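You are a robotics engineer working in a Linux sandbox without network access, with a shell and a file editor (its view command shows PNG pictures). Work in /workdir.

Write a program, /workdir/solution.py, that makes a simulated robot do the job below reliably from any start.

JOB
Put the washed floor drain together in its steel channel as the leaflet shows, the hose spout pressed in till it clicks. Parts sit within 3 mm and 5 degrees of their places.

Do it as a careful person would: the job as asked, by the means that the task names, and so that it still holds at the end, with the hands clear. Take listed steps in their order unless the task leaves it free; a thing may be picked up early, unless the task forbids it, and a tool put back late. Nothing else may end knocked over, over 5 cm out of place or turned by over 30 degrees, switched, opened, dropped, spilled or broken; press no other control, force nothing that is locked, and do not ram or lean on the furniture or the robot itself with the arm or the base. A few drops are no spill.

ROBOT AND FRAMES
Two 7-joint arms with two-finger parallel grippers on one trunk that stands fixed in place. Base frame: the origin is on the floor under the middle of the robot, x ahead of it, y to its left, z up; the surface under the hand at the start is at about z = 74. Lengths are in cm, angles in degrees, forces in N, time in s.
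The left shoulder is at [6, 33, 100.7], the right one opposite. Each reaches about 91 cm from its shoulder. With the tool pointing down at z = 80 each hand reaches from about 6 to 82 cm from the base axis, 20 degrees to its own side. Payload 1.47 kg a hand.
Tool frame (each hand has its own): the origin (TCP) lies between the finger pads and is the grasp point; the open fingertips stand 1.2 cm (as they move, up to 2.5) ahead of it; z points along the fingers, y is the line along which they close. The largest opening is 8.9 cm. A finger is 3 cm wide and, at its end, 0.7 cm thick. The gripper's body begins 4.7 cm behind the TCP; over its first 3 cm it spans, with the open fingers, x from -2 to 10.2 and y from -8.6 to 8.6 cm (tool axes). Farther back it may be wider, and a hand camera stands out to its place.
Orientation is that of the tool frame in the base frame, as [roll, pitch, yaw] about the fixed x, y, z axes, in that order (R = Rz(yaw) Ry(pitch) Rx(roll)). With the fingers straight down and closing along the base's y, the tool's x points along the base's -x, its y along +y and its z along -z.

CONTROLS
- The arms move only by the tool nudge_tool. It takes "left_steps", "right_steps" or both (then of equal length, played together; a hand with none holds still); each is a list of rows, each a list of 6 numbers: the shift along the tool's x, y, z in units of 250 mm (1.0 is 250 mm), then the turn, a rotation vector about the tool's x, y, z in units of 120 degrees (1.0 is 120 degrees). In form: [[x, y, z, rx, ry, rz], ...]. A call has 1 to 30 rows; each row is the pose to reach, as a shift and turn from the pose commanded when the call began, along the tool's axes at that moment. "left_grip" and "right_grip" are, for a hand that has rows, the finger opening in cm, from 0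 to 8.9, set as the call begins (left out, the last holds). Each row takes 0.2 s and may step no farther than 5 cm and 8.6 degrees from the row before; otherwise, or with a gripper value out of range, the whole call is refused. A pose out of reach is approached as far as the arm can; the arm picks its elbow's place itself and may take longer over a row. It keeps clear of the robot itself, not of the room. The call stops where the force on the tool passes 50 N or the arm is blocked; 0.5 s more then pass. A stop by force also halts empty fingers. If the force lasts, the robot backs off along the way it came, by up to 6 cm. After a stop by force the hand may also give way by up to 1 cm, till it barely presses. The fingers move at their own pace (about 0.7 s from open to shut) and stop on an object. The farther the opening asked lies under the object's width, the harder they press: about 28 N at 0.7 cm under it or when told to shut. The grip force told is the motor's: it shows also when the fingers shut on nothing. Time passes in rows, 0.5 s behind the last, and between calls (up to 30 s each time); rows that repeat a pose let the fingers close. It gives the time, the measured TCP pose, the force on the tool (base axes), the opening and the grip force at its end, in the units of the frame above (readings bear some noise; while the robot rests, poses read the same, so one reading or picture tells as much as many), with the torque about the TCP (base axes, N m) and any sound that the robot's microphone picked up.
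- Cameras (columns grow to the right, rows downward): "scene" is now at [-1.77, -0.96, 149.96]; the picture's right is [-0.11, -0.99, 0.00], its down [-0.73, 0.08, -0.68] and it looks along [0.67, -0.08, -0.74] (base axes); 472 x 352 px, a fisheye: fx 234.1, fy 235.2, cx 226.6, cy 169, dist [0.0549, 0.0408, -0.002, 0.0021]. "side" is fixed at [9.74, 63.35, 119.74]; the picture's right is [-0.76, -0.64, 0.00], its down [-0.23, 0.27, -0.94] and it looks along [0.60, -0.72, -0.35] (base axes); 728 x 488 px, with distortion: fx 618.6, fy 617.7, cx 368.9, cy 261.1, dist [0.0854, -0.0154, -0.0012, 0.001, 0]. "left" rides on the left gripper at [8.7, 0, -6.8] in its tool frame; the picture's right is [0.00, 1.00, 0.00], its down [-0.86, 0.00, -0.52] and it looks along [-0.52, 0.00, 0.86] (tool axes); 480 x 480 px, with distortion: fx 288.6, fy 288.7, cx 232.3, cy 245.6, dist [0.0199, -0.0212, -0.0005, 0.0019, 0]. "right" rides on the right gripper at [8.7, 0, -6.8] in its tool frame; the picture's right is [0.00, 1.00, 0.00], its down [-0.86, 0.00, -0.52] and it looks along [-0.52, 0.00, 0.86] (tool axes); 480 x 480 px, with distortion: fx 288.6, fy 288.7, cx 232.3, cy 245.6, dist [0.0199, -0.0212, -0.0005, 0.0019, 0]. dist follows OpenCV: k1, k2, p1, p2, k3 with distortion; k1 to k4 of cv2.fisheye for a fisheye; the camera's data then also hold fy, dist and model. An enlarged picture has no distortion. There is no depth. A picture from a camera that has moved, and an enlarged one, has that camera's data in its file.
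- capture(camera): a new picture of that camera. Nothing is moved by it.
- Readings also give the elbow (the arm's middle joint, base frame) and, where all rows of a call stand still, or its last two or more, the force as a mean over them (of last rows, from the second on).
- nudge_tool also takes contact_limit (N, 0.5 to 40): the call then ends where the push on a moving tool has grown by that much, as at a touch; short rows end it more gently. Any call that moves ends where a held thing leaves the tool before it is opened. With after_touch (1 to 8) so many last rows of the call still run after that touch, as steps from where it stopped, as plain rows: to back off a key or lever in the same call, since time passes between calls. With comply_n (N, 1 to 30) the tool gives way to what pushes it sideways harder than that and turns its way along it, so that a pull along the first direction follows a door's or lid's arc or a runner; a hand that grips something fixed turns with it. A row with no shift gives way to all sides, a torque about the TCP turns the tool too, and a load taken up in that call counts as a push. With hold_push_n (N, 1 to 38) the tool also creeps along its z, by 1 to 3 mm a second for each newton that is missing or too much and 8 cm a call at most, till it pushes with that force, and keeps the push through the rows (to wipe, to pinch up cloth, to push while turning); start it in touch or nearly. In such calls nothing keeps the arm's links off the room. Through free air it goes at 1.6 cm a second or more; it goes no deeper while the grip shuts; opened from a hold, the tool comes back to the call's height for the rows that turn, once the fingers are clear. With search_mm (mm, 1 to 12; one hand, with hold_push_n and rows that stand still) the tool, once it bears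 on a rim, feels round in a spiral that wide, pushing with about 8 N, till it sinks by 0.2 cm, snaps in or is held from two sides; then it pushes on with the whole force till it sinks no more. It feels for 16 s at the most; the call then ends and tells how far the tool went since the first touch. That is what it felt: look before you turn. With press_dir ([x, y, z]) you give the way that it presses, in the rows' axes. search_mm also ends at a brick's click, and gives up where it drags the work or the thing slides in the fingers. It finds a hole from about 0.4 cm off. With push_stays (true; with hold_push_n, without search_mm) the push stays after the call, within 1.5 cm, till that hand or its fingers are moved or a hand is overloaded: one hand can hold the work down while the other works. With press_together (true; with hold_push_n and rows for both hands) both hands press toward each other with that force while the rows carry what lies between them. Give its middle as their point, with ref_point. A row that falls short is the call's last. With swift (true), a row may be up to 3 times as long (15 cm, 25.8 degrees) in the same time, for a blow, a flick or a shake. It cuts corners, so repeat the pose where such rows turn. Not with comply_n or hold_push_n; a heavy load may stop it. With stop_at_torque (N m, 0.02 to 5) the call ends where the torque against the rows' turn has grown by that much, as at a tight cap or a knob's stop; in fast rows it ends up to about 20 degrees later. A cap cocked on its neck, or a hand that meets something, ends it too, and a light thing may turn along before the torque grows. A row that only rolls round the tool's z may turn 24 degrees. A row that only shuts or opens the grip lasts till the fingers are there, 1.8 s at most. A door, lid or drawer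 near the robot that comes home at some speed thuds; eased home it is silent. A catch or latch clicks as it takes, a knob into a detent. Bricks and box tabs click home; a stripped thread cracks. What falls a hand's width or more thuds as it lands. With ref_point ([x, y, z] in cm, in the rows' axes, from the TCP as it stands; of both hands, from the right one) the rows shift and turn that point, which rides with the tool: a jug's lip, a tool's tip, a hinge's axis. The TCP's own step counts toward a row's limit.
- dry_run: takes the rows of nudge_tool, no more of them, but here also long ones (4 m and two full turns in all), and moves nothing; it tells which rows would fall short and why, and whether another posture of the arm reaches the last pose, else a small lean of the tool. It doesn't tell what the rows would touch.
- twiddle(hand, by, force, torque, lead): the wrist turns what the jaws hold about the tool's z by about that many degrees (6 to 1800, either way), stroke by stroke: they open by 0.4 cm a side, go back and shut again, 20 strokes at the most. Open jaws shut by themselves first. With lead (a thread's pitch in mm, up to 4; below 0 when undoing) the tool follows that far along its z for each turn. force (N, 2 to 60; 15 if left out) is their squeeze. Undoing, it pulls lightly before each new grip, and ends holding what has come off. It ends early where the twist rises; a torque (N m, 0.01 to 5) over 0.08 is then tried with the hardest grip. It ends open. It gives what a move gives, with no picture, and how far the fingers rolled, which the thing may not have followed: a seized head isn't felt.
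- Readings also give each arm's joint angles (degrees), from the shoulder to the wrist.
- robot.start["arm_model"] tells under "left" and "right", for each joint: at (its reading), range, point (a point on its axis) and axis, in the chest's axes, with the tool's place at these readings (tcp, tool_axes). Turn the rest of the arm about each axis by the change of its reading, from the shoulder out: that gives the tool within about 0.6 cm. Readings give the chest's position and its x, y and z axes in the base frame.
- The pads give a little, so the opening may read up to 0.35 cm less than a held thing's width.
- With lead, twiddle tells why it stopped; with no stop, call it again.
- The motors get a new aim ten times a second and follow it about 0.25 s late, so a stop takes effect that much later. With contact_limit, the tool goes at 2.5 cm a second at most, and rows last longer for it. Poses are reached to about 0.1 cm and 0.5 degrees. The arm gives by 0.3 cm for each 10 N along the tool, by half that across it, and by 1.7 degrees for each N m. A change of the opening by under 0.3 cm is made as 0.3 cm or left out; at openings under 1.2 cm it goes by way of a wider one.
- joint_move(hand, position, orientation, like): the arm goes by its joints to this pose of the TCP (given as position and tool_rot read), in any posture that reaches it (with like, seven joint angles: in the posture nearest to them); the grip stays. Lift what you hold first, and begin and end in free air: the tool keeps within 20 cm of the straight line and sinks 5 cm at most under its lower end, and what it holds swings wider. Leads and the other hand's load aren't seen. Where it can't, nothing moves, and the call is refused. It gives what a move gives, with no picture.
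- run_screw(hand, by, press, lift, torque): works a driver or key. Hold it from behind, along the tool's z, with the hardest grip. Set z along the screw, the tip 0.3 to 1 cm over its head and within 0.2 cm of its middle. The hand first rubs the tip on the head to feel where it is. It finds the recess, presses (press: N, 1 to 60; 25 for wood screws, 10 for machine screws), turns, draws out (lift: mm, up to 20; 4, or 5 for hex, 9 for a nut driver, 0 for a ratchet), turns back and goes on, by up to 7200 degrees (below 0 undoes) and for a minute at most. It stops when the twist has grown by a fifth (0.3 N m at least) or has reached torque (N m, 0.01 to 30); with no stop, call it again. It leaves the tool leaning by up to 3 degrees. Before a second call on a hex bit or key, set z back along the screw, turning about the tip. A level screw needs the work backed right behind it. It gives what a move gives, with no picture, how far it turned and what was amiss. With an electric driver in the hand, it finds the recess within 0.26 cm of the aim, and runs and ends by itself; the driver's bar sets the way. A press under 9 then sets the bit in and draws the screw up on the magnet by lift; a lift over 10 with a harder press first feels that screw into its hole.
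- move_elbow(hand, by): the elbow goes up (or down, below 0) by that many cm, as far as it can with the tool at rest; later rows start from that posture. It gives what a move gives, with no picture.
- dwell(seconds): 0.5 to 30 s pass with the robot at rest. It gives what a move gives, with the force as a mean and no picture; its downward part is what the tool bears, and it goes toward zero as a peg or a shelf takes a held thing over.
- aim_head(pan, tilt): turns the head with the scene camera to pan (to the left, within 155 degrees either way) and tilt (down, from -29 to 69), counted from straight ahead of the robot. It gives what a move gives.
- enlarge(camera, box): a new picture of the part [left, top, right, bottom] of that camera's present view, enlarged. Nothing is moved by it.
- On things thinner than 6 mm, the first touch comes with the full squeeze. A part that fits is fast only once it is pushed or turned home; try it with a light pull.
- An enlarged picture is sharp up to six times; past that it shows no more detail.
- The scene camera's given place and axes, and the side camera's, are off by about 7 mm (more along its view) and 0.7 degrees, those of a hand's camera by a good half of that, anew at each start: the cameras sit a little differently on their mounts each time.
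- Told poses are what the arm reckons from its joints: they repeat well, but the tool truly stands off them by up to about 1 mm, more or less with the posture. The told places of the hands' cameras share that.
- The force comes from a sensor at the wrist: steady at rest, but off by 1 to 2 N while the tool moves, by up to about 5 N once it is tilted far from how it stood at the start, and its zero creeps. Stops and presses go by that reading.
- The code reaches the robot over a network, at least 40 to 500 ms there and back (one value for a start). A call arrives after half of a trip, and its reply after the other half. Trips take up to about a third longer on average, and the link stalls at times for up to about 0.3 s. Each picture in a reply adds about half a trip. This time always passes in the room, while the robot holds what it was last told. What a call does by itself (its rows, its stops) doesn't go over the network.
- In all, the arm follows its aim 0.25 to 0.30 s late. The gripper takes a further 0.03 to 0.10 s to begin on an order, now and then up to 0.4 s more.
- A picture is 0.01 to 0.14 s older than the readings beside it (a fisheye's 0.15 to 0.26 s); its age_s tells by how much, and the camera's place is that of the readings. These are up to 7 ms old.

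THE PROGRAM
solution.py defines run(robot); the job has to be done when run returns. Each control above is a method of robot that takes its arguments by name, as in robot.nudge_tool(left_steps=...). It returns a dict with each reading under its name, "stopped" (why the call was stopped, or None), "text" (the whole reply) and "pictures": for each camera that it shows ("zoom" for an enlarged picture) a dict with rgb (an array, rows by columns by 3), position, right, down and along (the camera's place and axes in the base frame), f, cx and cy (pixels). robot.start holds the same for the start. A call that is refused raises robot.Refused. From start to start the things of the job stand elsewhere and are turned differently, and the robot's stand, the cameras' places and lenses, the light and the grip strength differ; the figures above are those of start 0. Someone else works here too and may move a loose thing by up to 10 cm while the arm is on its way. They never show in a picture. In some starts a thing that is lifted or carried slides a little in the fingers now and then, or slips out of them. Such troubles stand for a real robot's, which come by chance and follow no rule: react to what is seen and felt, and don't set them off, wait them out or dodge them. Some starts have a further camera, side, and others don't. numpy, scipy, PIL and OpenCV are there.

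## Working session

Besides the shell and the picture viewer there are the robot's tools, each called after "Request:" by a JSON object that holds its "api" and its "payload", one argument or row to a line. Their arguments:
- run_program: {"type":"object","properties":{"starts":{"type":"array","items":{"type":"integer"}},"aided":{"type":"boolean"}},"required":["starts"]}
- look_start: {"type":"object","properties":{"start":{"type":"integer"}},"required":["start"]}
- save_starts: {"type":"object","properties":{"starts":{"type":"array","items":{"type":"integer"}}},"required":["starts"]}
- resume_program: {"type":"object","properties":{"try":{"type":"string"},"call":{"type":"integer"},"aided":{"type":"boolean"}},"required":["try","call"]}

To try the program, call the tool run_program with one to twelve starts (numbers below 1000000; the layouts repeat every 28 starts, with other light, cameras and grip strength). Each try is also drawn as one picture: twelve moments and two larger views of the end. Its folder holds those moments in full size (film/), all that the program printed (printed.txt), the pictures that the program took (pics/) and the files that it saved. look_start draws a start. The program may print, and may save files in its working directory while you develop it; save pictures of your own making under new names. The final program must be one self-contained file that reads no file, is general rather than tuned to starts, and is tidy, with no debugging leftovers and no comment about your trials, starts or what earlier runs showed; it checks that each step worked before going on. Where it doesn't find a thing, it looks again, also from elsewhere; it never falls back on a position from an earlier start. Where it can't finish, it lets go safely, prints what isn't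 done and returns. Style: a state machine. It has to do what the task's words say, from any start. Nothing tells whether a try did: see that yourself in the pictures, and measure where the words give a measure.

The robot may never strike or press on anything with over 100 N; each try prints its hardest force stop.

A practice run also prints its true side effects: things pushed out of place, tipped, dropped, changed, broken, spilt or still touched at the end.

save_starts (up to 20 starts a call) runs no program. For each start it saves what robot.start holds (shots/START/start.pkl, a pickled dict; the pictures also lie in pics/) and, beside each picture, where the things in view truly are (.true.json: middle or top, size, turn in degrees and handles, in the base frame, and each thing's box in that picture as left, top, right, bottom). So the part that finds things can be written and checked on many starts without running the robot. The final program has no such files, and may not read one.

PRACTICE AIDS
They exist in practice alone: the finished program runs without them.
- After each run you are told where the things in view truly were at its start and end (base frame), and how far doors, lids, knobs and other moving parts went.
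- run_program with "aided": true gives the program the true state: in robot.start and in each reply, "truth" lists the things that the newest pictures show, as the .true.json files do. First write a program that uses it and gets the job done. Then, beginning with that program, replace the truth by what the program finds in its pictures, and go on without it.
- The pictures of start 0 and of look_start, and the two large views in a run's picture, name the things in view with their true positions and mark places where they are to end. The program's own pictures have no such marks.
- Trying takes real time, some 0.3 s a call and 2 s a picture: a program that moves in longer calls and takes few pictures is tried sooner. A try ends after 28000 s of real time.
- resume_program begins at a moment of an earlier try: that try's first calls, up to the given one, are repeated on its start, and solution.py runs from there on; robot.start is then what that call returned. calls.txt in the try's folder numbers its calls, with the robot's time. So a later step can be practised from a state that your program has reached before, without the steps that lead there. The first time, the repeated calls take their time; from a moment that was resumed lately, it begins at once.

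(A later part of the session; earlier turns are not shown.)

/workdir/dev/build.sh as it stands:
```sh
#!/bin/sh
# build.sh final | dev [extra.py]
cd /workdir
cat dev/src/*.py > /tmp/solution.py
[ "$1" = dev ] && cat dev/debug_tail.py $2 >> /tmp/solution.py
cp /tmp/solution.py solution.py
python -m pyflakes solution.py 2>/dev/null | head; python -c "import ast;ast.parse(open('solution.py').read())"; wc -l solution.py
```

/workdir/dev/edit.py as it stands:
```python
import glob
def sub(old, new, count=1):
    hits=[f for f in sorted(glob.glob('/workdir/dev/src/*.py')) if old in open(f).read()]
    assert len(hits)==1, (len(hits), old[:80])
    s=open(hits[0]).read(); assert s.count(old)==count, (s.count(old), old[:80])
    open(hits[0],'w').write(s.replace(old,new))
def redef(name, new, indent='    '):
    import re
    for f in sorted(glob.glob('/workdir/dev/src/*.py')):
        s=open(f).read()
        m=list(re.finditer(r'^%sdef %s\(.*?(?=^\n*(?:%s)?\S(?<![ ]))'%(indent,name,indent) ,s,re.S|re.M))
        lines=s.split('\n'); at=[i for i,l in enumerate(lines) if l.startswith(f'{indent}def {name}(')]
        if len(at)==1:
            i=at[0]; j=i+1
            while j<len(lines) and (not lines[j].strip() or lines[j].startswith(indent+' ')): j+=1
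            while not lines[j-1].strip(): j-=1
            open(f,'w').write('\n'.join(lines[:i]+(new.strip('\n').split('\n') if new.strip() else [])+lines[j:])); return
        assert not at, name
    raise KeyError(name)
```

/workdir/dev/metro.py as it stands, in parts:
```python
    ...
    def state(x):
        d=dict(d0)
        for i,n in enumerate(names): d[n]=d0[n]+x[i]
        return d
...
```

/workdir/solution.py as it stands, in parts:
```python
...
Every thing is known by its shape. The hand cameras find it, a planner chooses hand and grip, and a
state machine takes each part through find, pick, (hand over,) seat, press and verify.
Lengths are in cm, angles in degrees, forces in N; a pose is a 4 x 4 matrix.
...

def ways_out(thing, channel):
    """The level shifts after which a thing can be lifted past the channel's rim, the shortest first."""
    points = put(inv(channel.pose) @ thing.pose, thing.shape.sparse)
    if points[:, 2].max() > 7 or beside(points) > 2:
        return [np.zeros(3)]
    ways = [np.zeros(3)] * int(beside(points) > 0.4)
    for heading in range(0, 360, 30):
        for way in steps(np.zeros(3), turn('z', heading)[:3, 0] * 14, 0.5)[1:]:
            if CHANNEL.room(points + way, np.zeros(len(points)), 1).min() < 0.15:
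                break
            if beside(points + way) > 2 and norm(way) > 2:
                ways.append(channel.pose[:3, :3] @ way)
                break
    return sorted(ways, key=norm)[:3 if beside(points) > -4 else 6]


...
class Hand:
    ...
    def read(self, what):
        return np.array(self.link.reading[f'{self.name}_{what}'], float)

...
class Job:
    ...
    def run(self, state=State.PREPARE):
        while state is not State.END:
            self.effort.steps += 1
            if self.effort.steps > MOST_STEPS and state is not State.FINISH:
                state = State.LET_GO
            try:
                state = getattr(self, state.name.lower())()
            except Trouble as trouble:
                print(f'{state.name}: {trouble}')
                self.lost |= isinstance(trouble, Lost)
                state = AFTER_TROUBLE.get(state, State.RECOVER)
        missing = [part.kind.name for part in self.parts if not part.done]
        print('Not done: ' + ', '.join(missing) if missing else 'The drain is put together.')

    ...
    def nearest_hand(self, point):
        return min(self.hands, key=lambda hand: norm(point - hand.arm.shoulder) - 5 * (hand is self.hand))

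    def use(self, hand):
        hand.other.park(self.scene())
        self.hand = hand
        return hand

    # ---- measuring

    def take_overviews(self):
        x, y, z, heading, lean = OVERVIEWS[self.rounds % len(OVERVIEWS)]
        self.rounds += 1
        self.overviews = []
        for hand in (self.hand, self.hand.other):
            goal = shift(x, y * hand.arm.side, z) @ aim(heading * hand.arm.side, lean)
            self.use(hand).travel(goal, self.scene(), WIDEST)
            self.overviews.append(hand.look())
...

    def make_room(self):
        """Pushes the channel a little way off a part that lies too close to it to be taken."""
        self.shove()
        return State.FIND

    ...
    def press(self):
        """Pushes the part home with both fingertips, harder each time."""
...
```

```bash
cd /workdir; python - <<'E'
exec(open('/workdir/dev/edit.py').read())
sub('''            except Trouble as trouble:
                print(f'{state.name}: {trouble}')
''','''            except (Trouble, ValueError, IndexError, cv2.error) as trouble:     # also a degenerate view or plan
                print(f'{state.name}: {trouble}')
''')
sub('''def ways_out(thing, channel):
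    """The level shifts after which a thing can be lifted past the channel's rim, the shortest first."""''','''def ways_out(thing, channel):
    """The shortest level shifts after which a thing can be lifted past the channel's rim; more if it lies far under."""''')
sub('''    def make_room(self):
        """Pushes the channel a little way off a part that lies too close to it to be taken."""''','''    def make_room(self):
        """Pushes the channel off a part that lies too close to it to be taken."""''')
sub('''    # ---- measuring
''','''    # ---- measuring and handling
''')
sub("state machine takes each part through find, pick, (hand over,) seat, press and verify.","state machine takes each part through find, pick, (hand over,) seat, check and press.")
E
dev/build.sh final; awk 'length>120{print FILENAME": "FNR}' solution.py; python -m pyflakes solution.py; grep -n "open(\|pickle\|truth\|import os" solution.py; sed -n '/^class State/,/def others/p' solution.py; sed -n '/def shove/,/def seating_grips/p' solution.py
```

```text
2103 solution.py
class State(Enum):
    PREPARE = auto()
    SURVEY = auto()
    CALIBRATE = auto()
    TAKE_STOCK = auto()
    NEXT_PART = auto()
    SEARCH = auto()
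    FIND = auto()
    PLAN = auto()
    MAKE_ROOM = auto()
    DRAW_NEAR = auto()
    PICK = auto()
    INSPECT = auto()
    HAND_OVER = auto()
    PUT_DOWN = auto()
    SEAT = auto()
    CHECK = auto()
    PRESS = auto()
    REVIEW = auto()
    PUSH_BACK = auto()
    RECOVER = auto()
    LET_GO = auto()
    FINISH = auto()
    END = auto()


AFTER_TROUBLE = {State.PUSH_BACK: State.FINISH, State.LET_GO: State.FINISH, State.FINISH: State.END}


@dataclass
class Move:
    """A planned step: the state that carries it out, with the hand, the grip, the pose and the route that it needs."""
    cost: float = np.inf
    state: State = None
    hand: Hand = None
    grip: Grip = None
    target: np.ndarray = None
    route: np.ndarray = None


def cheapest(moves):
    return min(moves, key=lambda move: move.cost, default=Move())


@dataclass
class Effort:
    """What has been tried with the present part, so that no failure is repeated in the same way."""
    clicks: int = 0             # those heard before it
    steps: int = 0
    troubles: int = 0
    troubles_in_hand: int = 0
    searches: int = 0
    presses: int = 0
    last_seen: np.ndarray = None
    picks: list = field(default_factory=list)
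    refusing_seats: list = field(default_factory=list)
    false_spots: list = field(default_factory=list)
    poor_views: list = field(default_factory=list)


TABLE = 74
# Where a hand looks over the table from, round by round: x, y (to its own side), z, heading (outward), lean.
OVERVIEWS = ((50, 20, 112, 0, 42), (56, 38, 111, -10, 36), (44, 24, 112, 0, 12), (44, 46, 112, 20, 40),
             (42, 4, 112, 0, 36), (62, 14, 111, 0, 22))
HEAD_PANS = (0, 12, -12)
CALIBRATION_LEANS = ((45, 55), (0, 10), (0, 10), (0, 10), (45, 55))
GLIMPSED, SURE, PLAIN = 1.2, 1.4, 1.9   # scores by which a thing counts as seen from afar, from close by, beyond doubt
SUPPORTED = 0.36                        # the share of its outline that has to show where a thing is expected
# How a held part may have slid: along the tool's x and z, and about its y.
SMALL_SLIPS = ((0, 0, 0), (0, 0, 14), (0, 0, -14), (0.6, 0, 0), (-0.6, 0, 0), (0, 0.6, 0))
LARGE_SLIPS = tuple(product((0, -1.2, 1.2), (0, 1), (0, -20, 20, -40, 40, -65, 65)))
NUDGES = ((0, 0), (0, 0.15), (0, -0.15), (0.15, 0), (-0.15, 0))
PUSHES = (24, 33, 40)
GIVE = 0.07                             # how far arm and fingers give, in cm for each newton
GRIP_ERROR = 0.15                       # by how much a grip may turn out tighter at the seat than it was planned
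SHOVE = 4                               # how far the channel is pushed at a time to make room
ASTRAY = 4.5                            # from farther off its place than this, it is pushed back in the end
DRAW = 5                                # how far the grate is drawn nearer at a time
MOST_STEPS = 100                        # for one part


class Job:
    def __init__(self, robot):
        self.link = Link(robot)
        self.hands = left, right = Hand(self.link, 'left'), Hand(self.link, 'right')
        left.other, right.other = right, left
        self.table = TABLE
        self.leaflet, self.channel = Thing(KINDS['leaflet']), Thing(KINDS['channel'])
        self.parts = [Thing(KINDS[name]) for name in ORDER]
        self.grate = self.parts[ORDER.index('grate')]
        self.hand, self.part, self.move, self.effort = left, None, None, Effort()
        self.overviews, self.rounds, self.reviews, self.calibrated, self.lost = [], 0, 0, False, False
        self.shoved = np.zeros(3)

    def run(self, state=State.PREPARE):
        while state is not State.END:
            self.effort.steps += 1
            if self.effort.steps > MOST_STEPS and state is not State.FINISH:
                state = State.LET_GO
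            try:
                state = getattr(self, state.name.lower())()
            except (Trouble, ValueError, IndexError, cv2.error) as trouble:     # also a degenerate view or plan
                print(f'{state.name}: {trouble}')
                self.lost |= isinstance(trouble, Lost)
                state = AFTER_TROUBLE.get(state, State.RECOVER)
        missing = [part.kind.name for part in self.parts if not part.done]
        print('Not done: ' + ', '.join(missing) if missing else 'The drain is put together.')

    # ---- what is known

    def others(self, *things):
    def shove(self):
        """Pushes the channel along as planned, and finds it again."""
        hand, start = self.use(self.move.hand), self.move.target
        hand.travel(shift(0, 0, 6) @ start, self.scene(), WIDEST)
        if not hand.feel(start, 6, 0.4):
            raise Trouble('the fingers met something')
        self.shoved += unit(self.move.route[:3, 3]) * SHOVE
        hand.feel(self.move.route @ start, 30, 0.25)
        hand.move(start)
        self.locate_drain(hand)

    # ---- planning

    def plan_seat(self, hand, grip):
        if not grip.final:
            return Move()
        kind, seats = self.part.kind, self.free_seats
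        scene = replace(self.scene(self.part), slack=GRIP_ERROR if hand.load else 0)
        places = self.channel.pose @ shift(0, 0, kind.entry - OVERRUN) @ seats
        detour = [apart(hand.pose, place @ grip.pose) @ (0.01, 0.004) * bool(hand.load) for place in places]
        refused = [sum(2 * (apart(seat, T) < (1, 20)).sum() for T in self.effort.refusing_seats) for seat in seats]
        climb = scene.climb(kind.shape, places[0])
        cost, i = plan_release(hand.arm, grip, places, scene, climb, np.add(detour, refused))
        return Move(cost, State.SEAT, hand, grip, None if i is None else seats[i])
    def seating_grips(self, hand):
python3.13: No module named pyflakes
```

```bash
cd /workdir; python - <<'E'
import ast,re,collections
s=open('solution.py').read(); t=ast.parse(s)
names=[n.name for n in ast.walk(t) if isinstance(n,(ast.FunctionDef,ast.ClassDef))]+[x.id for n in t.body if isinstance(n,ast.Assign) for tt in n.targets for x in ast.walk(tt) if isinstance(x,ast.Name)]+[(a.asname or a.name) for n in t.body if isinstance(n,(ast.Import,ast.ImportFrom)) for a in n.names]
print([n for n in names if len(re.findall(r'\b%s\b'%n,s,re.I))<2])
for f in ast.walk(t):
    if isinstance(f,ast.FunctionDef):
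        st={x.id for x in ast.walk(f) if isinstance(x,ast.Name) and isinstance(x.ctx,ast.Store)}|{a.arg for a in f.args.args}
        ld={x.id for x in ast.walk(f) if isinstance(x,ast.Name) and isinstance(x.ctx,ast.Load)}
        if st-ld-{'_','self'}: print(f.name,st-ld-{'_','self'})
E
cp solution.py dev/final_v1.py
```

```text
[]
```

Request:
{"api": "run_program", "payload": {
  "starts": [14,15,16,17,18,19,20,21,22,23,24,25],
  "aided": false
}}

```text
start 14: the program ran to its end; ended at 839 s after 423 calls; force stops 0; side effects: none; picture: runs/036_start14/film.png
truly, at the start (base frame, cm): drain channel middle [63.2, 13.3, 79.3], turned -180.0 degrees; drain seal middle [41.3, 18.1, 75.2], turned 18.0 degrees; odour trap middle [73.7, 38.2, 76.7], turned -75.0 degrees; dip tube middle [73.3, 48.1, 76.4], turned -105.0 degrees; hair basket middle [67.6, 26.5, 75.4], turned -95.0 degrees; hair comb middle [57.7, -3.7, 75.1], turned 71.0 degrees; hair comb middle [73.3, -0.4, 75.1], turned -93.0 degrees; drain grate middle [85.0, -23.9, 75.0], turned 111.0 degrees; hose spout middle [66.7, -32.7, 75.8], turned -58.0 degrees
truly, at the end (base frame, cm): drain channel middle [63.2, 13.3, 79.3], turned -180.0 degrees; drain seal middle [63.3, 13.2, 78.9], turned 57.0 degrees; odour trap middle [63.2, 13.2, 78.3], turned -118.0 degrees; dip tube middle [63.3, 13.2, 79.4], turned -103.0 degrees; hair basket middle [63.3, 13.3, 82.4], turned -95.0 degrees; hair comb middle [72.0, 13.2, 82.6], turned 0.0 degrees; hair comb middle [54.4, 13.3, 82.6], turned 0.0 degrees; drain grate middle [63.3, 13.3, 85.0], turned -180.0 degrees; hose spout middle [63.3, 13.3, 87.7], turned -36.0 degrees
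The seal sits within 0.6 mm and 0.2 degrees of its place.
The odour trap sits within 0.3 mm and 0.5 degrees of its place.
The dip tube sits within 0.7 mm and 0.4 degrees of its place.
The hair basket sits within 0.8 mm and 0.4 degrees of its place.
The hair comb sits within 0.9 mm and 0.6 degrees of its place.
The hair comb sits within 1.1 mm and 1.0 degrees of its place.
The grate sits within 0.7 mm and 0.5 degrees of its place.
The hose spout sits within 0.4 mm and 0.2 degrees of its place.
The drain is put together.

start 15: the program ran to its end; ended at 1090 s after 505 calls; force stops 0; side effects: none; picture: runs/036_start15/film.png
truly, at the start (base frame, cm): drain channel middle [43.6, -1.0, 79.3], turned 26.0 degrees; drain seal middle [59.2, 45.6, 75.2], turned -145.0 degrees; odour trap middle [51.9, 34.3, 76.7], turned -45.0 degrees; dip tube middle [67.7, 3.1, 76.4], turned 137.0 degrees; hair basket middle [65.9, 27.2, 75.4], turned 35.0 degrees; hair comb middle [44.8, -18.9, 75.1], turned -83.0 degrees; hair comb middle [44.1, -28.0, 75.1], turned -121.0 degrees; drain grate middle [70.7, -18.9, 75.0], turned -73.0 degrees; hose spout middle [53.2, -42.9, 75.8], turned -146.0 degrees
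truly, at the end (base frame, cm): drain channel middle [43.6, -1.0, 79.3], turned 26.0 degrees; drain seal middle [43.7, -1.0, 78.9], turned 151.0 degrees; odour trap middle [43.7, -1.0, 78.3], turned -64.0 degrees; dip tube middle [43.7, -1.0, 79.4], turned 136.0 degrees; hair basket middle [43.7, -1.0, 82.4], turned 29.0 degrees; hair comb middle [35.8, -4.9, 82.6], turned 26.0 degrees; hair comb middle [51.6, 2.9, 82.6], turned -154.0 degrees; drain grate middle [43.6, -1.1, 85.0], turned 26.0 degrees; hose spout middle [43.6, -1.1, 87.7], turned -48.0 degrees
The seal sits within 0.6 mm and 0.4 degrees of its place.
The odour trap sits within 0.4 mm and 0.7 degrees of its place.
The dip tube sits within 1.0 mm and 0.7 degrees of its place.
The hair basket sits within 1.0 mm and 0.7 degrees of its place.
The hair comb sits within 0.8 mm and 0.6 degrees of its place.
PICK: the hair comb has slipped out of the fingers
The hair comb sits within 0.6 mm and 0.8 degrees of its place.
The grate sits within 0.8 mm and 0.6 degrees of its place.
The hose spout sits within 0.7 mm and 0.3 degrees of its place.
The drain is put together.

start 16: the program ran to its end; ended at 1021 s after 485 calls; force stops 0; side effects: none; picture: runs/036_start16/film.png
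truly, at the start (base frame, cm): drain channel middle [64.9, 8.1, 79.3], turned -91.0 degrees; drain seal middle [41.6, 10.4, 75.2], turned -109.0 degrees; odour trap middle [74.5, 49.3, 76.7], turned 120.0 degrees; dip tube middle [62.8, 36.6, 76.4], turned -112.0 degrees; hair basket middle [81.2, 11.9, 75.4], turned -62.0 degrees; hair comb middle [51.6, 0.3, 75.1], turned -110.0 degrees; hair comb middle [62.0, -41.3, 75.1], turned -94.0 degrees; drain grate middle [80.1, -12.0, 75.0], turned -83.0 degrees; hose spout middle [59.9, -23.2, 75.8], turned 21.0 degrees
truly, at the end (base frame, cm): drain channel middle [64.9, 8.1, 79.3], turned -91.0 degrees; drain seal middle [64.9, 8.1, 78.9], turned 153.0 degrees; odour trap middle [64.9, 8.1, 78.3], turned 114.0 degrees; dip tube middle [64.9, 8.1, 79.4], turned -119.0 degrees; hair basket middle [65.0, 8.1, 82.4], turned -102.0 degrees; hair comb middle [64.9, 16.9, 82.6], turned -91.0 degrees; hair comb middle [64.8, -0.6, 82.6], turned -91.0 degrees; drain grate middle [64.9, 8.2, 85.0], turned -91.0 degrees; hose spout middle [64.9, 8.2, 87.7], turned -77.0 degrees
PICK: the seal is not where it was
The seal sits within 1.0 mm and 0.2 degrees of its place.
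The odour trap sits within 1.3 mm and 0.4 degrees of its place.
The dip tube sits within 1.2 mm and 1.4 degrees of its place.
The hair basket sits within 1.5 mm and 0.9 degrees of its place.
The hair comb sits within 0.8 mm and 0.3 degrees of its place.
The hair comb sits within 0.9 mm and 0.5 degrees of its place.
The grate sits within 1.0 mm and 0.1 degrees of its place.
The hose spout sits within 0.3 mm and 0.8 degrees of its place.
The drain is put together.

start 17: the program ran to its end; ended at 1019 s after 507 calls; force stops 0; side effects: none; picture: runs/036_start17/film.png
truly, at the start (base frame, cm): drain channel middle [56.6, 0.0, 79.3], turned -177.0 degrees; drain seal middle [60.4, 32.7, 75.2], turned -26.0 degrees; odour trap middle [69.6, 28.3, 76.7], turned -153.0 degrees; dip tube middle [63.6, 18.3, 76.4], turned 71.0 degrees; hair basket middle [75.7, 11.8, 75.4], turned 62.0 degrees; hair comb middle [48.9, -13.3, 75.1], turned -62.0 degrees; hair comb middle [47.4, -42.9, 75.1], turned 5.0 degrees; drain grate middle [76.6, -37.9, 75.0], turned -90.0 degrees; hose spout middle [61.4, -29.1, 75.8], turned -155.0 degrees
truly, at the end (base frame, cm): drain channel middle [55.9, 0.6, 79.3], turned -177.0 degrees; drain seal middle [56.0, 0.5, 78.9], turned -99.0 degrees; odour trap middle [55.9, 0.5, 78.3], turned 110.0 degrees; dip tube middle [56.0, 0.5, 79.4], turned 74.0 degrees; hair basket middle [56.0, 0.5, 82.4], turned 58.0 degrees; hair comb middle [47.2, 0.1, 82.6], turned -177.0 degrees; hair comb middle [64.7, 0.9, 82.6], turned 3.0 degrees; drain grate middle [55.9, 0.6, 85.0], turned 3.0 degrees; hose spout middle [55.9, 0.6, 87.7], turned -72.0 degrees
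The seal sits within 0.6 mm and 0.4 degrees of its place.
SEAT: the odour trap does not go in
The odour trap sits within 0.9 mm and 0.2 degrees of its place.
The dip tube sits within 1.0 mm and 0.5 degrees of its place.
The hair basket sits within 1.2 mm and 0.7 degrees of its place.
The hair comb sits within 1.1 mm and 0.9 degrees of its place.
The hair comb sits within 0.9 mm and 1.1 degrees of its place.
The hair comb sits within 1.4 mm and 0.8 degrees of its place.
The grate sits within 0.8 mm and 0.3 degrees of its place.
The hose spout sits within 0.2 mm and 0.1 degrees of its place.
The drain is put together.

start 18: the program ran to its end; ended at 925 s after 423 calls; force stops 0; side effects: none; picture: runs/036_start18/film.png
truly, at the start (base frame, cm): drain channel middle [50.2, -2.0, 79.3], turned 167.0 degrees; drain seal middle [70.6, 25.0, 75.2], turned -164.0 degrees; odour trap middle [65.8, 38.5, 76.7], turned 174.0 degrees; dip tube middle [55.4, 25.2, 76.4], turned -22.0 degrees; hair basket middle [53.8, 42.8, 75.4], turned 173.0 degrees; hair comb middle [69.9, 8.9, 75.1], turned 1.0 degrees; hair comb middle [54.5, -15.7, 75.1], turned -83.0 degrees; drain grate middle [75.1, -18.3, 75.0], turned -94.0 degrees; hose spout middle [42.4, -23.5, 75.8], turned 123.0 degrees
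truly, at the end (base frame, cm): drain channel middle [50.2, -2.0, 79.3], turned 167.0 degrees; drain seal middle [50.2, -2.1, 78.9], turned 132.0 degrees; odour trap middle [50.1, -2.1, 78.3], turned -160.0 degrees; dip tube middle [50.2, -2.1, 79.4], turned -30.0 degrees; hair basket middle [50.2, -2.1, 82.4], turned 168.0 degrees; hair comb middle [58.7, -4.1, 82.6], turned -13.0 degrees; hair comb middle [41.6, -0.1, 82.6], turned 167.0 degrees; drain grate middle [50.2, -2.0, 85.0], turned -13.0 degrees; hose spout middle [50.2, -2.0, 87.7], turned 77.0 degrees
The seal sits within 0.6 mm and 0.1 degrees of its place.
The odour trap sits within 0.4 mm and 0.2 degrees of its place.
The dip tube sits within 0.8 mm and 0.4 degrees of its place.
The hair basket sits within 0.7 mm and 0.2 degrees of its place.
The hair comb sits within 1.7 mm and 1.8 degrees of its place.
The hair comb sits within 1.2 mm and 0.7 degrees of its place.
The hair comb sits within 0.7 mm and 0.7 degrees of its place.
The grate sits within 0.3 mm and 0.3 degrees of its place.
The hose spout sits within 0.3 mm and 0.0 degrees of its place.
The drain is put together.

start 19: the program ran to its end; ended at 2557 s after 1194 calls; force stops 0; side effects: none; picture: runs/036_start19/film.png
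truly, at the start (base frame, cm): drain channel middle [66.5, -10.3, 79.3], turned 122.0 degrees; drain seal middle [89.0, 8.9, 75.2], turned -95.0 degrees; odour trap middle [53.1, 34.4, 76.7], turned -66.0 degrees; dip tube middle [73.0, 10.1, 76.4], turned -79.0 degrees; hair basket middle [70.4, 23.2, 75.4], turned 112.0 degrees; hair comb middle [67.1, -32.5, 75.1], turned 71.0 degrees; hair comb middle [59.2, -48.0, 75.1], turned 32.0 degrees; drain grate middle [90.2, -44.2, 75.0], turned -151.0 degrees; hose spout middle [69.5, -44.7, 75.8], turned -34.0 degrees
truly, at the end (base frame, cm): drain channel middle [66.5, -10.3, 79.3], turned 122.0 degrees; drain seal middle [89.0, 8.9, 75.2], turned -95.0 degrees; odour trap middle [53.1, 34.4, 76.7], turned -66.0 degrees; dip tube middle [73.0, 10.1, 76.4], turned -79.0 degrees; hair basket middle [70.4, 23.2, 75.4], turned 112.0 degrees; hair comb middle [67.1, -32.5, 75.1], turned 71.0 degrees; hair comb middle [59.2, -48.0, 75.1], turned 32.0 degrees; drain grate middle [90.2, -44.2, 75.0], turned -151.0 degrees; hose spout middle [69.5, -44.7, 75.8], turned -34.0 degrees
CALIBRATE: the left hand finds no place to look from
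CALIBRATE: the left hand finds no place to look from
CALIBRATE: the left hand finds no place to look from
CALIBRATE: the left hand finds no place to look from
CALIBRATE: the left hand finds no place to look from
CALIBRATE: the left hand finds no place to look from
CALIBRATE: the left hand finds no place to look from
CALIBRATE: the left hand finds no place to look from
CALIBRATE: the left hand finds no place to look from
CALIBRATE: the left hand finds no place to look from
CALIBRATE: the left hand finds no place to look from
CALIBRATE: the left hand finds no place to look from
CALIBRATE: the left hand finds no place to look from
CALIBRATE: the left hand finds no place to look from
CALIBRATE: the left hand finds no place to look from
CALIBRATE: the left hand finds no place to look from
CALIBRATE: the left hand finds no place to look from
CALIBRATE: the left hand finds no place to look from
CALIBRATE: the left hand finds no place to look from
CALIBRATE: the left hand finds no place to look from
CALIBRATE: the left hand finds no place to look from
CALIBRATE: the left hand finds no place to look from
CALIBRATE: the left hand finds no place to look from
CALIBRATE: the left hand finds no place to look from
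CALIBRATE: the left hand finds no place to look from
CALIBRATE: the left hand finds no place to look from
CALIBRATE: the left hand finds no place to look from
CALIBRATE: the left hand finds no place to look from
Not done: seal, odour trap, dip tube, hair basket, hair comb, hair comb, grate, hose spout

start 20: the program ran to its end; ended at 944 s after 395 calls; force stops 0; side effects: none; picture: runs/036_start20/film.png
truly, at the start (base frame, cm): drain channel middle [50.6, -1.3, 79.3], turned -159.0 degrees; drain seal middle [66.4, 14.5, 75.2], turned 174.0 degrees; odour trap middle [84.6, 30.5, 76.7], turned -173.0 degrees; dip tube middle [78.1, 22.1, 76.4], turned 143.0 degrees; hair basket middle [49.7, 14.7, 75.4], turned 108.0 degrees; hair comb middle [76.1, -43.3, 75.1], turned 113.0 degrees; hair comb middle [59.7, -40.1, 75.1], turned 71.0 degrees; drain grate middle [75.3, -24.1, 75.0], turned 87.0 degrees; hose spout middle [62.3, -33.2, 75.8], turned -113.0 degrees
truly, at the end (base frame, cm): drain channel middle [50.6, -1.3, 79.3], turned -159.0 degrees; drain seal middle [50.6, -1.3, 78.9], turned 147.0 degrees; odour trap middle [50.6, -1.3, 78.4], turned 101.0 degrees; dip tube middle [50.6, -1.2, 79.4], turned 170.0 degrees; hair basket middle [50.6, -1.2, 82.5], turned 109.0 degrees; hair comb middle [42.3, -4.4, 82.6], turned -159.0 degrees; hair comb middle [58.8, 1.9, 82.6], turned 21.0 degrees; drain grate middle [50.5, -1.4, 85.0], turned -159.0 degrees; hose spout middle [50.5, -1.4, 87.7], turned -68.0 degrees
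The seal sits within 0.6 mm and 0.7 degrees of its place.
The odour trap sits within 0.5 mm and 0.3 degrees of its place.
The dip tube sits within 0.9 mm and 0.1 degrees of its place.
The hair basket sits within 1.0 mm and 0.8 degrees of its place.
The hair comb sits within 0.7 mm and 0.2 degrees of its place.
The hair comb sits within 1.2 mm and 0.9 degrees of its place.
The grate sits within 0.6 mm and 0.3 degrees of its place.
The hose spout sits within 0.2 mm and 0.1 degrees of its place.
The drain is put together.

start 21: the program ran to its end; ended at 849 s after 443 calls; force stops 0; side effects: none; picture: runs/036_start21/film.png
truly, at the start (base frame, cm): drain channel middle [48.5, -9.6, 79.3], turned -122.0 degrees; drain seal middle [69.4, 5.1, 75.2], turned -17.0 degrees; odour trap middle [44.7, 20.8, 76.7], turned 149.0 degrees; dip tube middle [60.6, 17.4, 76.4], turned -17.0 degrees; hair basket middle [75.5, 35.4, 75.4], turned -1.0 degrees; hair comb middle [53.7, -28.5, 75.1], turned 95.0 degrees; hair comb middle [69.4, -7.6, 75.1], turned 47.0 degrees; drain grate middle [82.4, -31.3, 75.0], turned -2.0 degrees; hose spout middle [59.8, -44.5, 75.8], turned 160.0 degrees
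truly, at the end (base frame, cm): drain channel middle [48.5, -9.6, 79.3], turned -122.0 degrees; drain seal middle [48.6, -9.7, 78.9], turned 6.0 degrees; odour trap middle [48.6, -9.7, 78.3], turned 108.0 degrees; dip tube middle [48.6, -9.6, 79.4], turned -22.0 degrees; hair basket middle [48.6, -9.6, 82.4], turned -35.0 degrees; hair comb middle [53.2, -2.2, 82.6], turned 58.0 degrees; hair comb middle [44.0, -17.1, 82.6], turned 58.0 degrees; drain grate middle [48.6, -9.7, 85.0], turned 58.0 degrees; hose spout middle [48.6, -9.7, 87.7], turned -64.0 degrees
The seal sits within 0.8 mm and 0.1 degrees of its place.
The odour trap sits within 0.9 mm and 0.3 degrees of its place.
The dip tube sits within 1.2 mm and 0.3 degrees of its place.
The hair basket sits within 0.9 mm and 0.4 degrees of its place.
The hair comb sits within 0.8 mm and 1.0 degrees of its place.
The hair comb sits within 0.7 mm and 0.5 degrees of its place.
The grate sits within 0.9 mm and 0.3 degrees of its place.
The hose spout sits within 0.4 mm and 0.1 degrees of its place.
The drain is put together.

start 22: the program ran to its end; ended at 1033 s after 492 calls; force stops 0; side effects: none; picture: runs/036_start22/film.png
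truly, at the start (base frame, cm): drain channel middle [61.1, 10.8, 79.3], turned 4.0 degrees; drain seal middle [61.0, 25.4, 75.2], turned 45.0 degrees; odour trap middle [62.4, 40.4, 76.7], turned -18.0 degrees; dip tube middle [52.2, 40.9, 76.4], turned -33.0 degrees; hair basket middle [78.2, 27.7, 75.4], turned -110.0 degrees; hair comb middle [59.6, -12.7, 75.1], turned 45.0 degrees; hair comb middle [48.5, -37.9, 75.1], turned -4.0 degrees; drain grate middle [80.5, -30.8, 75.0], turned 21.0 degrees; hose spout middle [55.3, -26.1, 75.8], turned 175.0 degrees
truly, at the end (base frame, cm): drain channel middle [61.1, 10.8, 79.3], turned 4.0 degrees; drain seal middle [61.2, 10.8, 78.9], turned -4.0 degrees; odour trap middle [61.2, 10.8, 78.3], turned -58.0 degrees; dip tube middle [61.3, 10.8, 79.4], turned -36.0 degrees; hair basket middle [61.3, 10.9, 82.4], turned -113.0 degrees; hair comb middle [52.3, 10.2, 82.6], turned -176.0 degrees; hair comb middle [69.9, 11.5, 82.6], turned 4.0 degrees; drain grate middle [61.2, 10.8, 85.0], turned 4.0 degrees; hose spout middle [61.2, 10.8, 87.7], turned -66.0 degrees
CALIBRATE: the right hand finds no place to look from
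The seal sits within 0.5 mm and 0.2 degrees of its place.
The odour trap sits within 1.0 mm and 0.2 degrees of its place.
The dip tube sits within 0.5 mm and 0.1 degrees of its place.
The hair basket sits within 1.5 mm and 0.4 degrees of its place.
The hair comb sits within 1.2 mm and 0.9 degrees of its place.
SEAT: the hair comb has slipped out of the fingers
The hair comb sits within 0.4 mm and 0.7 degrees of its place.
The grate sits within 0.7 mm and 0.6 degrees of its place.
The hose spout sits within 0.2 mm and 0.1 degrees of its place.
The drain is put together.

start 23: the program ran to its end; ended at 799 s after 399 calls; force stops 0; side effects: none; picture: runs/036_start23/film.png
truly, at the start (base frame, cm): drain channel middle [53.8, 1.7, 79.3], turned 24.0 degrees; drain seal middle [69.6, 40.6, 75.2], turned -69.0 degrees; odour trap middle [86.3, 33.0, 76.7], turned 54.0 degrees; dip tube middle [53.1, 29.8, 76.4], turned 147.0 degrees; hair basket middle [62.3, 22.2, 75.4], turned 109.0 degrees; hair comb middle [75.7, -32.6, 75.1], turned 159.0 degrees; hair comb middle [66.5, -19.5, 75.1], turned -129.0 degrees; drain grate middle [88.7, -35.1, 75.0], turned -78.0 degrees; hose spout middle [47.4, -36.1, 75.8], turned -151.0 degrees
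truly, at the end (base frame, cm): drain channel middle [53.8, 1.7, 79.3], turned 24.0 degrees; drain seal middle [53.9, 1.7, 78.9], turned -117.0 degrees; odour trap middle [53.9, 1.7, 78.3], turned -41.0 degrees; dip tube middle [53.9, 1.8, 79.4], turned 152.0 degrees; hair basket middle [53.9, 1.7, 82.4], turned 113.0 degrees; hair comb middle [45.8, -1.9, 82.6], turned -156.0 degrees; hair comb middle [61.9, 5.3, 82.6], turned -156.0 degrees; drain grate middle [53.9, 1.7, 85.0], turned 24.0 degrees; hose spout middle [53.9, 1.7, 87.7], turned -81.0 degrees
The seal sits within 0.7 mm and 0.2 degrees of its place.
The odour trap sits within 0.7 mm and 0.2 degrees of its place.
The dip tube sits within 1.0 mm and 0.2 degrees of its place.
The hair basket sits within 0.9 mm and 0.5 degrees of its place.
The hair comb sits within 1.0 mm and 1.7 degrees of its place.
The hair comb sits within 1.2 mm and 1.2 degrees of its place.
The grate sits within 0.7 mm and 0.3 degrees of its place.
The hose spout sits within 0.3 mm and 0.2 degrees of its place.
The drain is put together.

start 24: the program ran to its end; ended at 1173 s after 506 calls; force stops 0; side effects: none; picture: runs/036_start24/film.png
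truly, at the start (base frame, cm): drain channel middle [62.6, 6.9, 79.3], turned 95.0 degrees; drain seal middle [68.1, 29.5, 75.2], turned 127.0 degrees; odour trap middle [75.3, 45.2, 76.7], turned 115.0 degrees; dip tube middle [43.0, 33.1, 76.4], turned -29.0 degrees; hair basket middle [77.7, 10.7, 75.4], turned -115.0 degrees; hair comb middle [61.5, -21.0, 75.1], turned 10.0 degrees; hair comb middle [63.0, -40.0, 75.1], turned -13.0 degrees; drain grate middle [78.9, -24.4, 75.0], turned -97.0 degrees; hose spout middle [52.6, -33.5, 75.8], turned 144.0 degrees
truly, at the end (base frame, cm): drain channel middle [62.7, 6.9, 79.3], turned 95.0 degrees; drain seal middle [62.7, 6.9, 78.9], turned 123.0 degrees; odour trap middle [62.7, 7.0, 78.4], turned 81.0 degrees; dip tube middle [62.7, 7.0, 79.4], turned -36.0 degrees; hair basket middle [62.7, 6.9, 82.5], turned -117.0 degrees; hair comb middle [63.5, -1.8, 82.6], turned -85.0 degrees; hair comb middle [61.9, 15.7, 82.6], turned -85.0 degrees; drain grate middle [62.7, 6.9, 85.0], turned -85.0 degrees; hose spout middle [62.7, 6.9, 87.7], turned -67.0 degrees
CALIBRATE: the right hand finds no place to look from
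The seal sits within 0.6 mm and 0.7 degrees of its place.
SEAT: the odour trap has slipped out of the fingers
PICK: the odour trap has slipped out of the fingers
The odour trap sits within 0.4 mm and 0.8 degrees of its place.
The dip tube sits within 0.6 mm and 0.7 degrees of its place.
The hair basket sits within 0.1 mm and 0.3 degrees of its place.
The hair comb sits within 0.6 mm and 0.6 degrees of its place.
The hair comb sits within 0.5 mm and 0.7 degrees of its place.
The grate sits within 0.5 mm and 0.3 degrees of its place.
The hose spout sits within 0.6 mm and 0.1 degrees of its place.
The drain is put together.

start 25: the program ran to its end; ended at 831 s after 394 calls; force stops 0; side effects: none; picture: runs/036_start25/film.png
truly, at the start (base frame, cm): drain channel middle [49.8, 8.5, 79.3], turned -28.0 degrees; drain seal middle [74.3, 14.1, 75.2], turned 91.0 degrees; odour trap middle [72.6, 24.4, 76.7], turned 179.0 degrees; dip tube middle [78.9, 48.7, 76.4], turned 28.0 degrees; hair basket middle [59.2, 38.4, 75.4], turned -39.0 degrees; hair comb middle [65.6, -15.3, 75.1], turned 49.0 degrees; hair comb middle [51.5, -20.5, 75.1], turned 78.0 degrees; drain grate middle [83.8, -22.8, 75.0], turned -89.0 degrees; hose spout middle [66.0, -34.1, 75.8], turned 22.0 degrees
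truly, at the end (base frame, cm): drain channel middle [49.8, 8.5, 79.3], turned -28.0 degrees; drain seal middle [49.8, 8.5, 78.9], turned 87.0 degrees; odour trap middle [49.9, 8.5, 78.3], turned -147.0 degrees; dip tube middle [49.9, 8.5, 79.4], turned 37.0 degrees; hair basket middle [49.9, 8.5, 82.4], turned -35.0 degrees; hair comb middle [57.6, 4.4, 82.6], turned 152.0 degrees; hair comb middle [42.1, 12.7, 82.6], turned 152.0 degrees; drain grate middle [49.8, 8.4, 85.0], turned -28.0 degrees; hose spout middle [49.8, 8.4, 87.7], turned -72.0 degrees
The seal sits within 0.8 mm and 0.6 degrees of its place.
The odour trap sits within 0.9 mm and 0.7 degrees of its place.
The dip tube sits within 1.1 mm and 0.7 degrees of its place.
The hair basket sits within 1.1 mm and 0.3 degrees of its place.
The hair comb sits within 0.6 mm and 0.6 degrees of its place.
The hair comb sits within 0.6 mm and 0.5 degrees of its place.
The grate sits within 1.3 mm and 0.4 degrees of its place.
The hose spout sits within 0.9 mm and 0.2 degrees of its place.
The drain is put together.
```

```bash
cd /workdir && ls dev dev/src && wc -l dev/src/*
```

```text
dev:
b2.py
bench.py
build.sh
cams0.pkl
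cr.pkl
debug_tail.py
drops.py
drops2.py
e1.py
e2.py
e3.py
e4.py
e5.py
e6.py
e7.py
e8.py
e9.py
edit.py
final_v1.py
geo0.py
lib0.py
lib1.py
lib2.py
m1.pkl
m1.py
m1b.pkl
m1b.py
m1c.pkl
m1c.py
m2.py
m3.py
m4.py
m5.py
metro.py
resume.py
s1.py
s2.py
sheet.py
slips.py
src
src_v1
src_v2
src_v3
t1.py
t2.py
t3.py
t4.py
t5.py
t6.py
t7.py
t8.py

dev/src:
10_geometry.py
20_gripper.py
25_parts.py
30_vision.py
40_planning.py
50_hand.py
60_job.py
   247 dev/src/10_geometry.py
    58 dev/src/20_gripper.py
   209 dev/src/25_parts.py
   291 dev/src/30_vision.py
   261 dev/src/40_planning.py
   214 dev/src/50_hand.py
   823 dev/src/60_job.py
  2103 total
```

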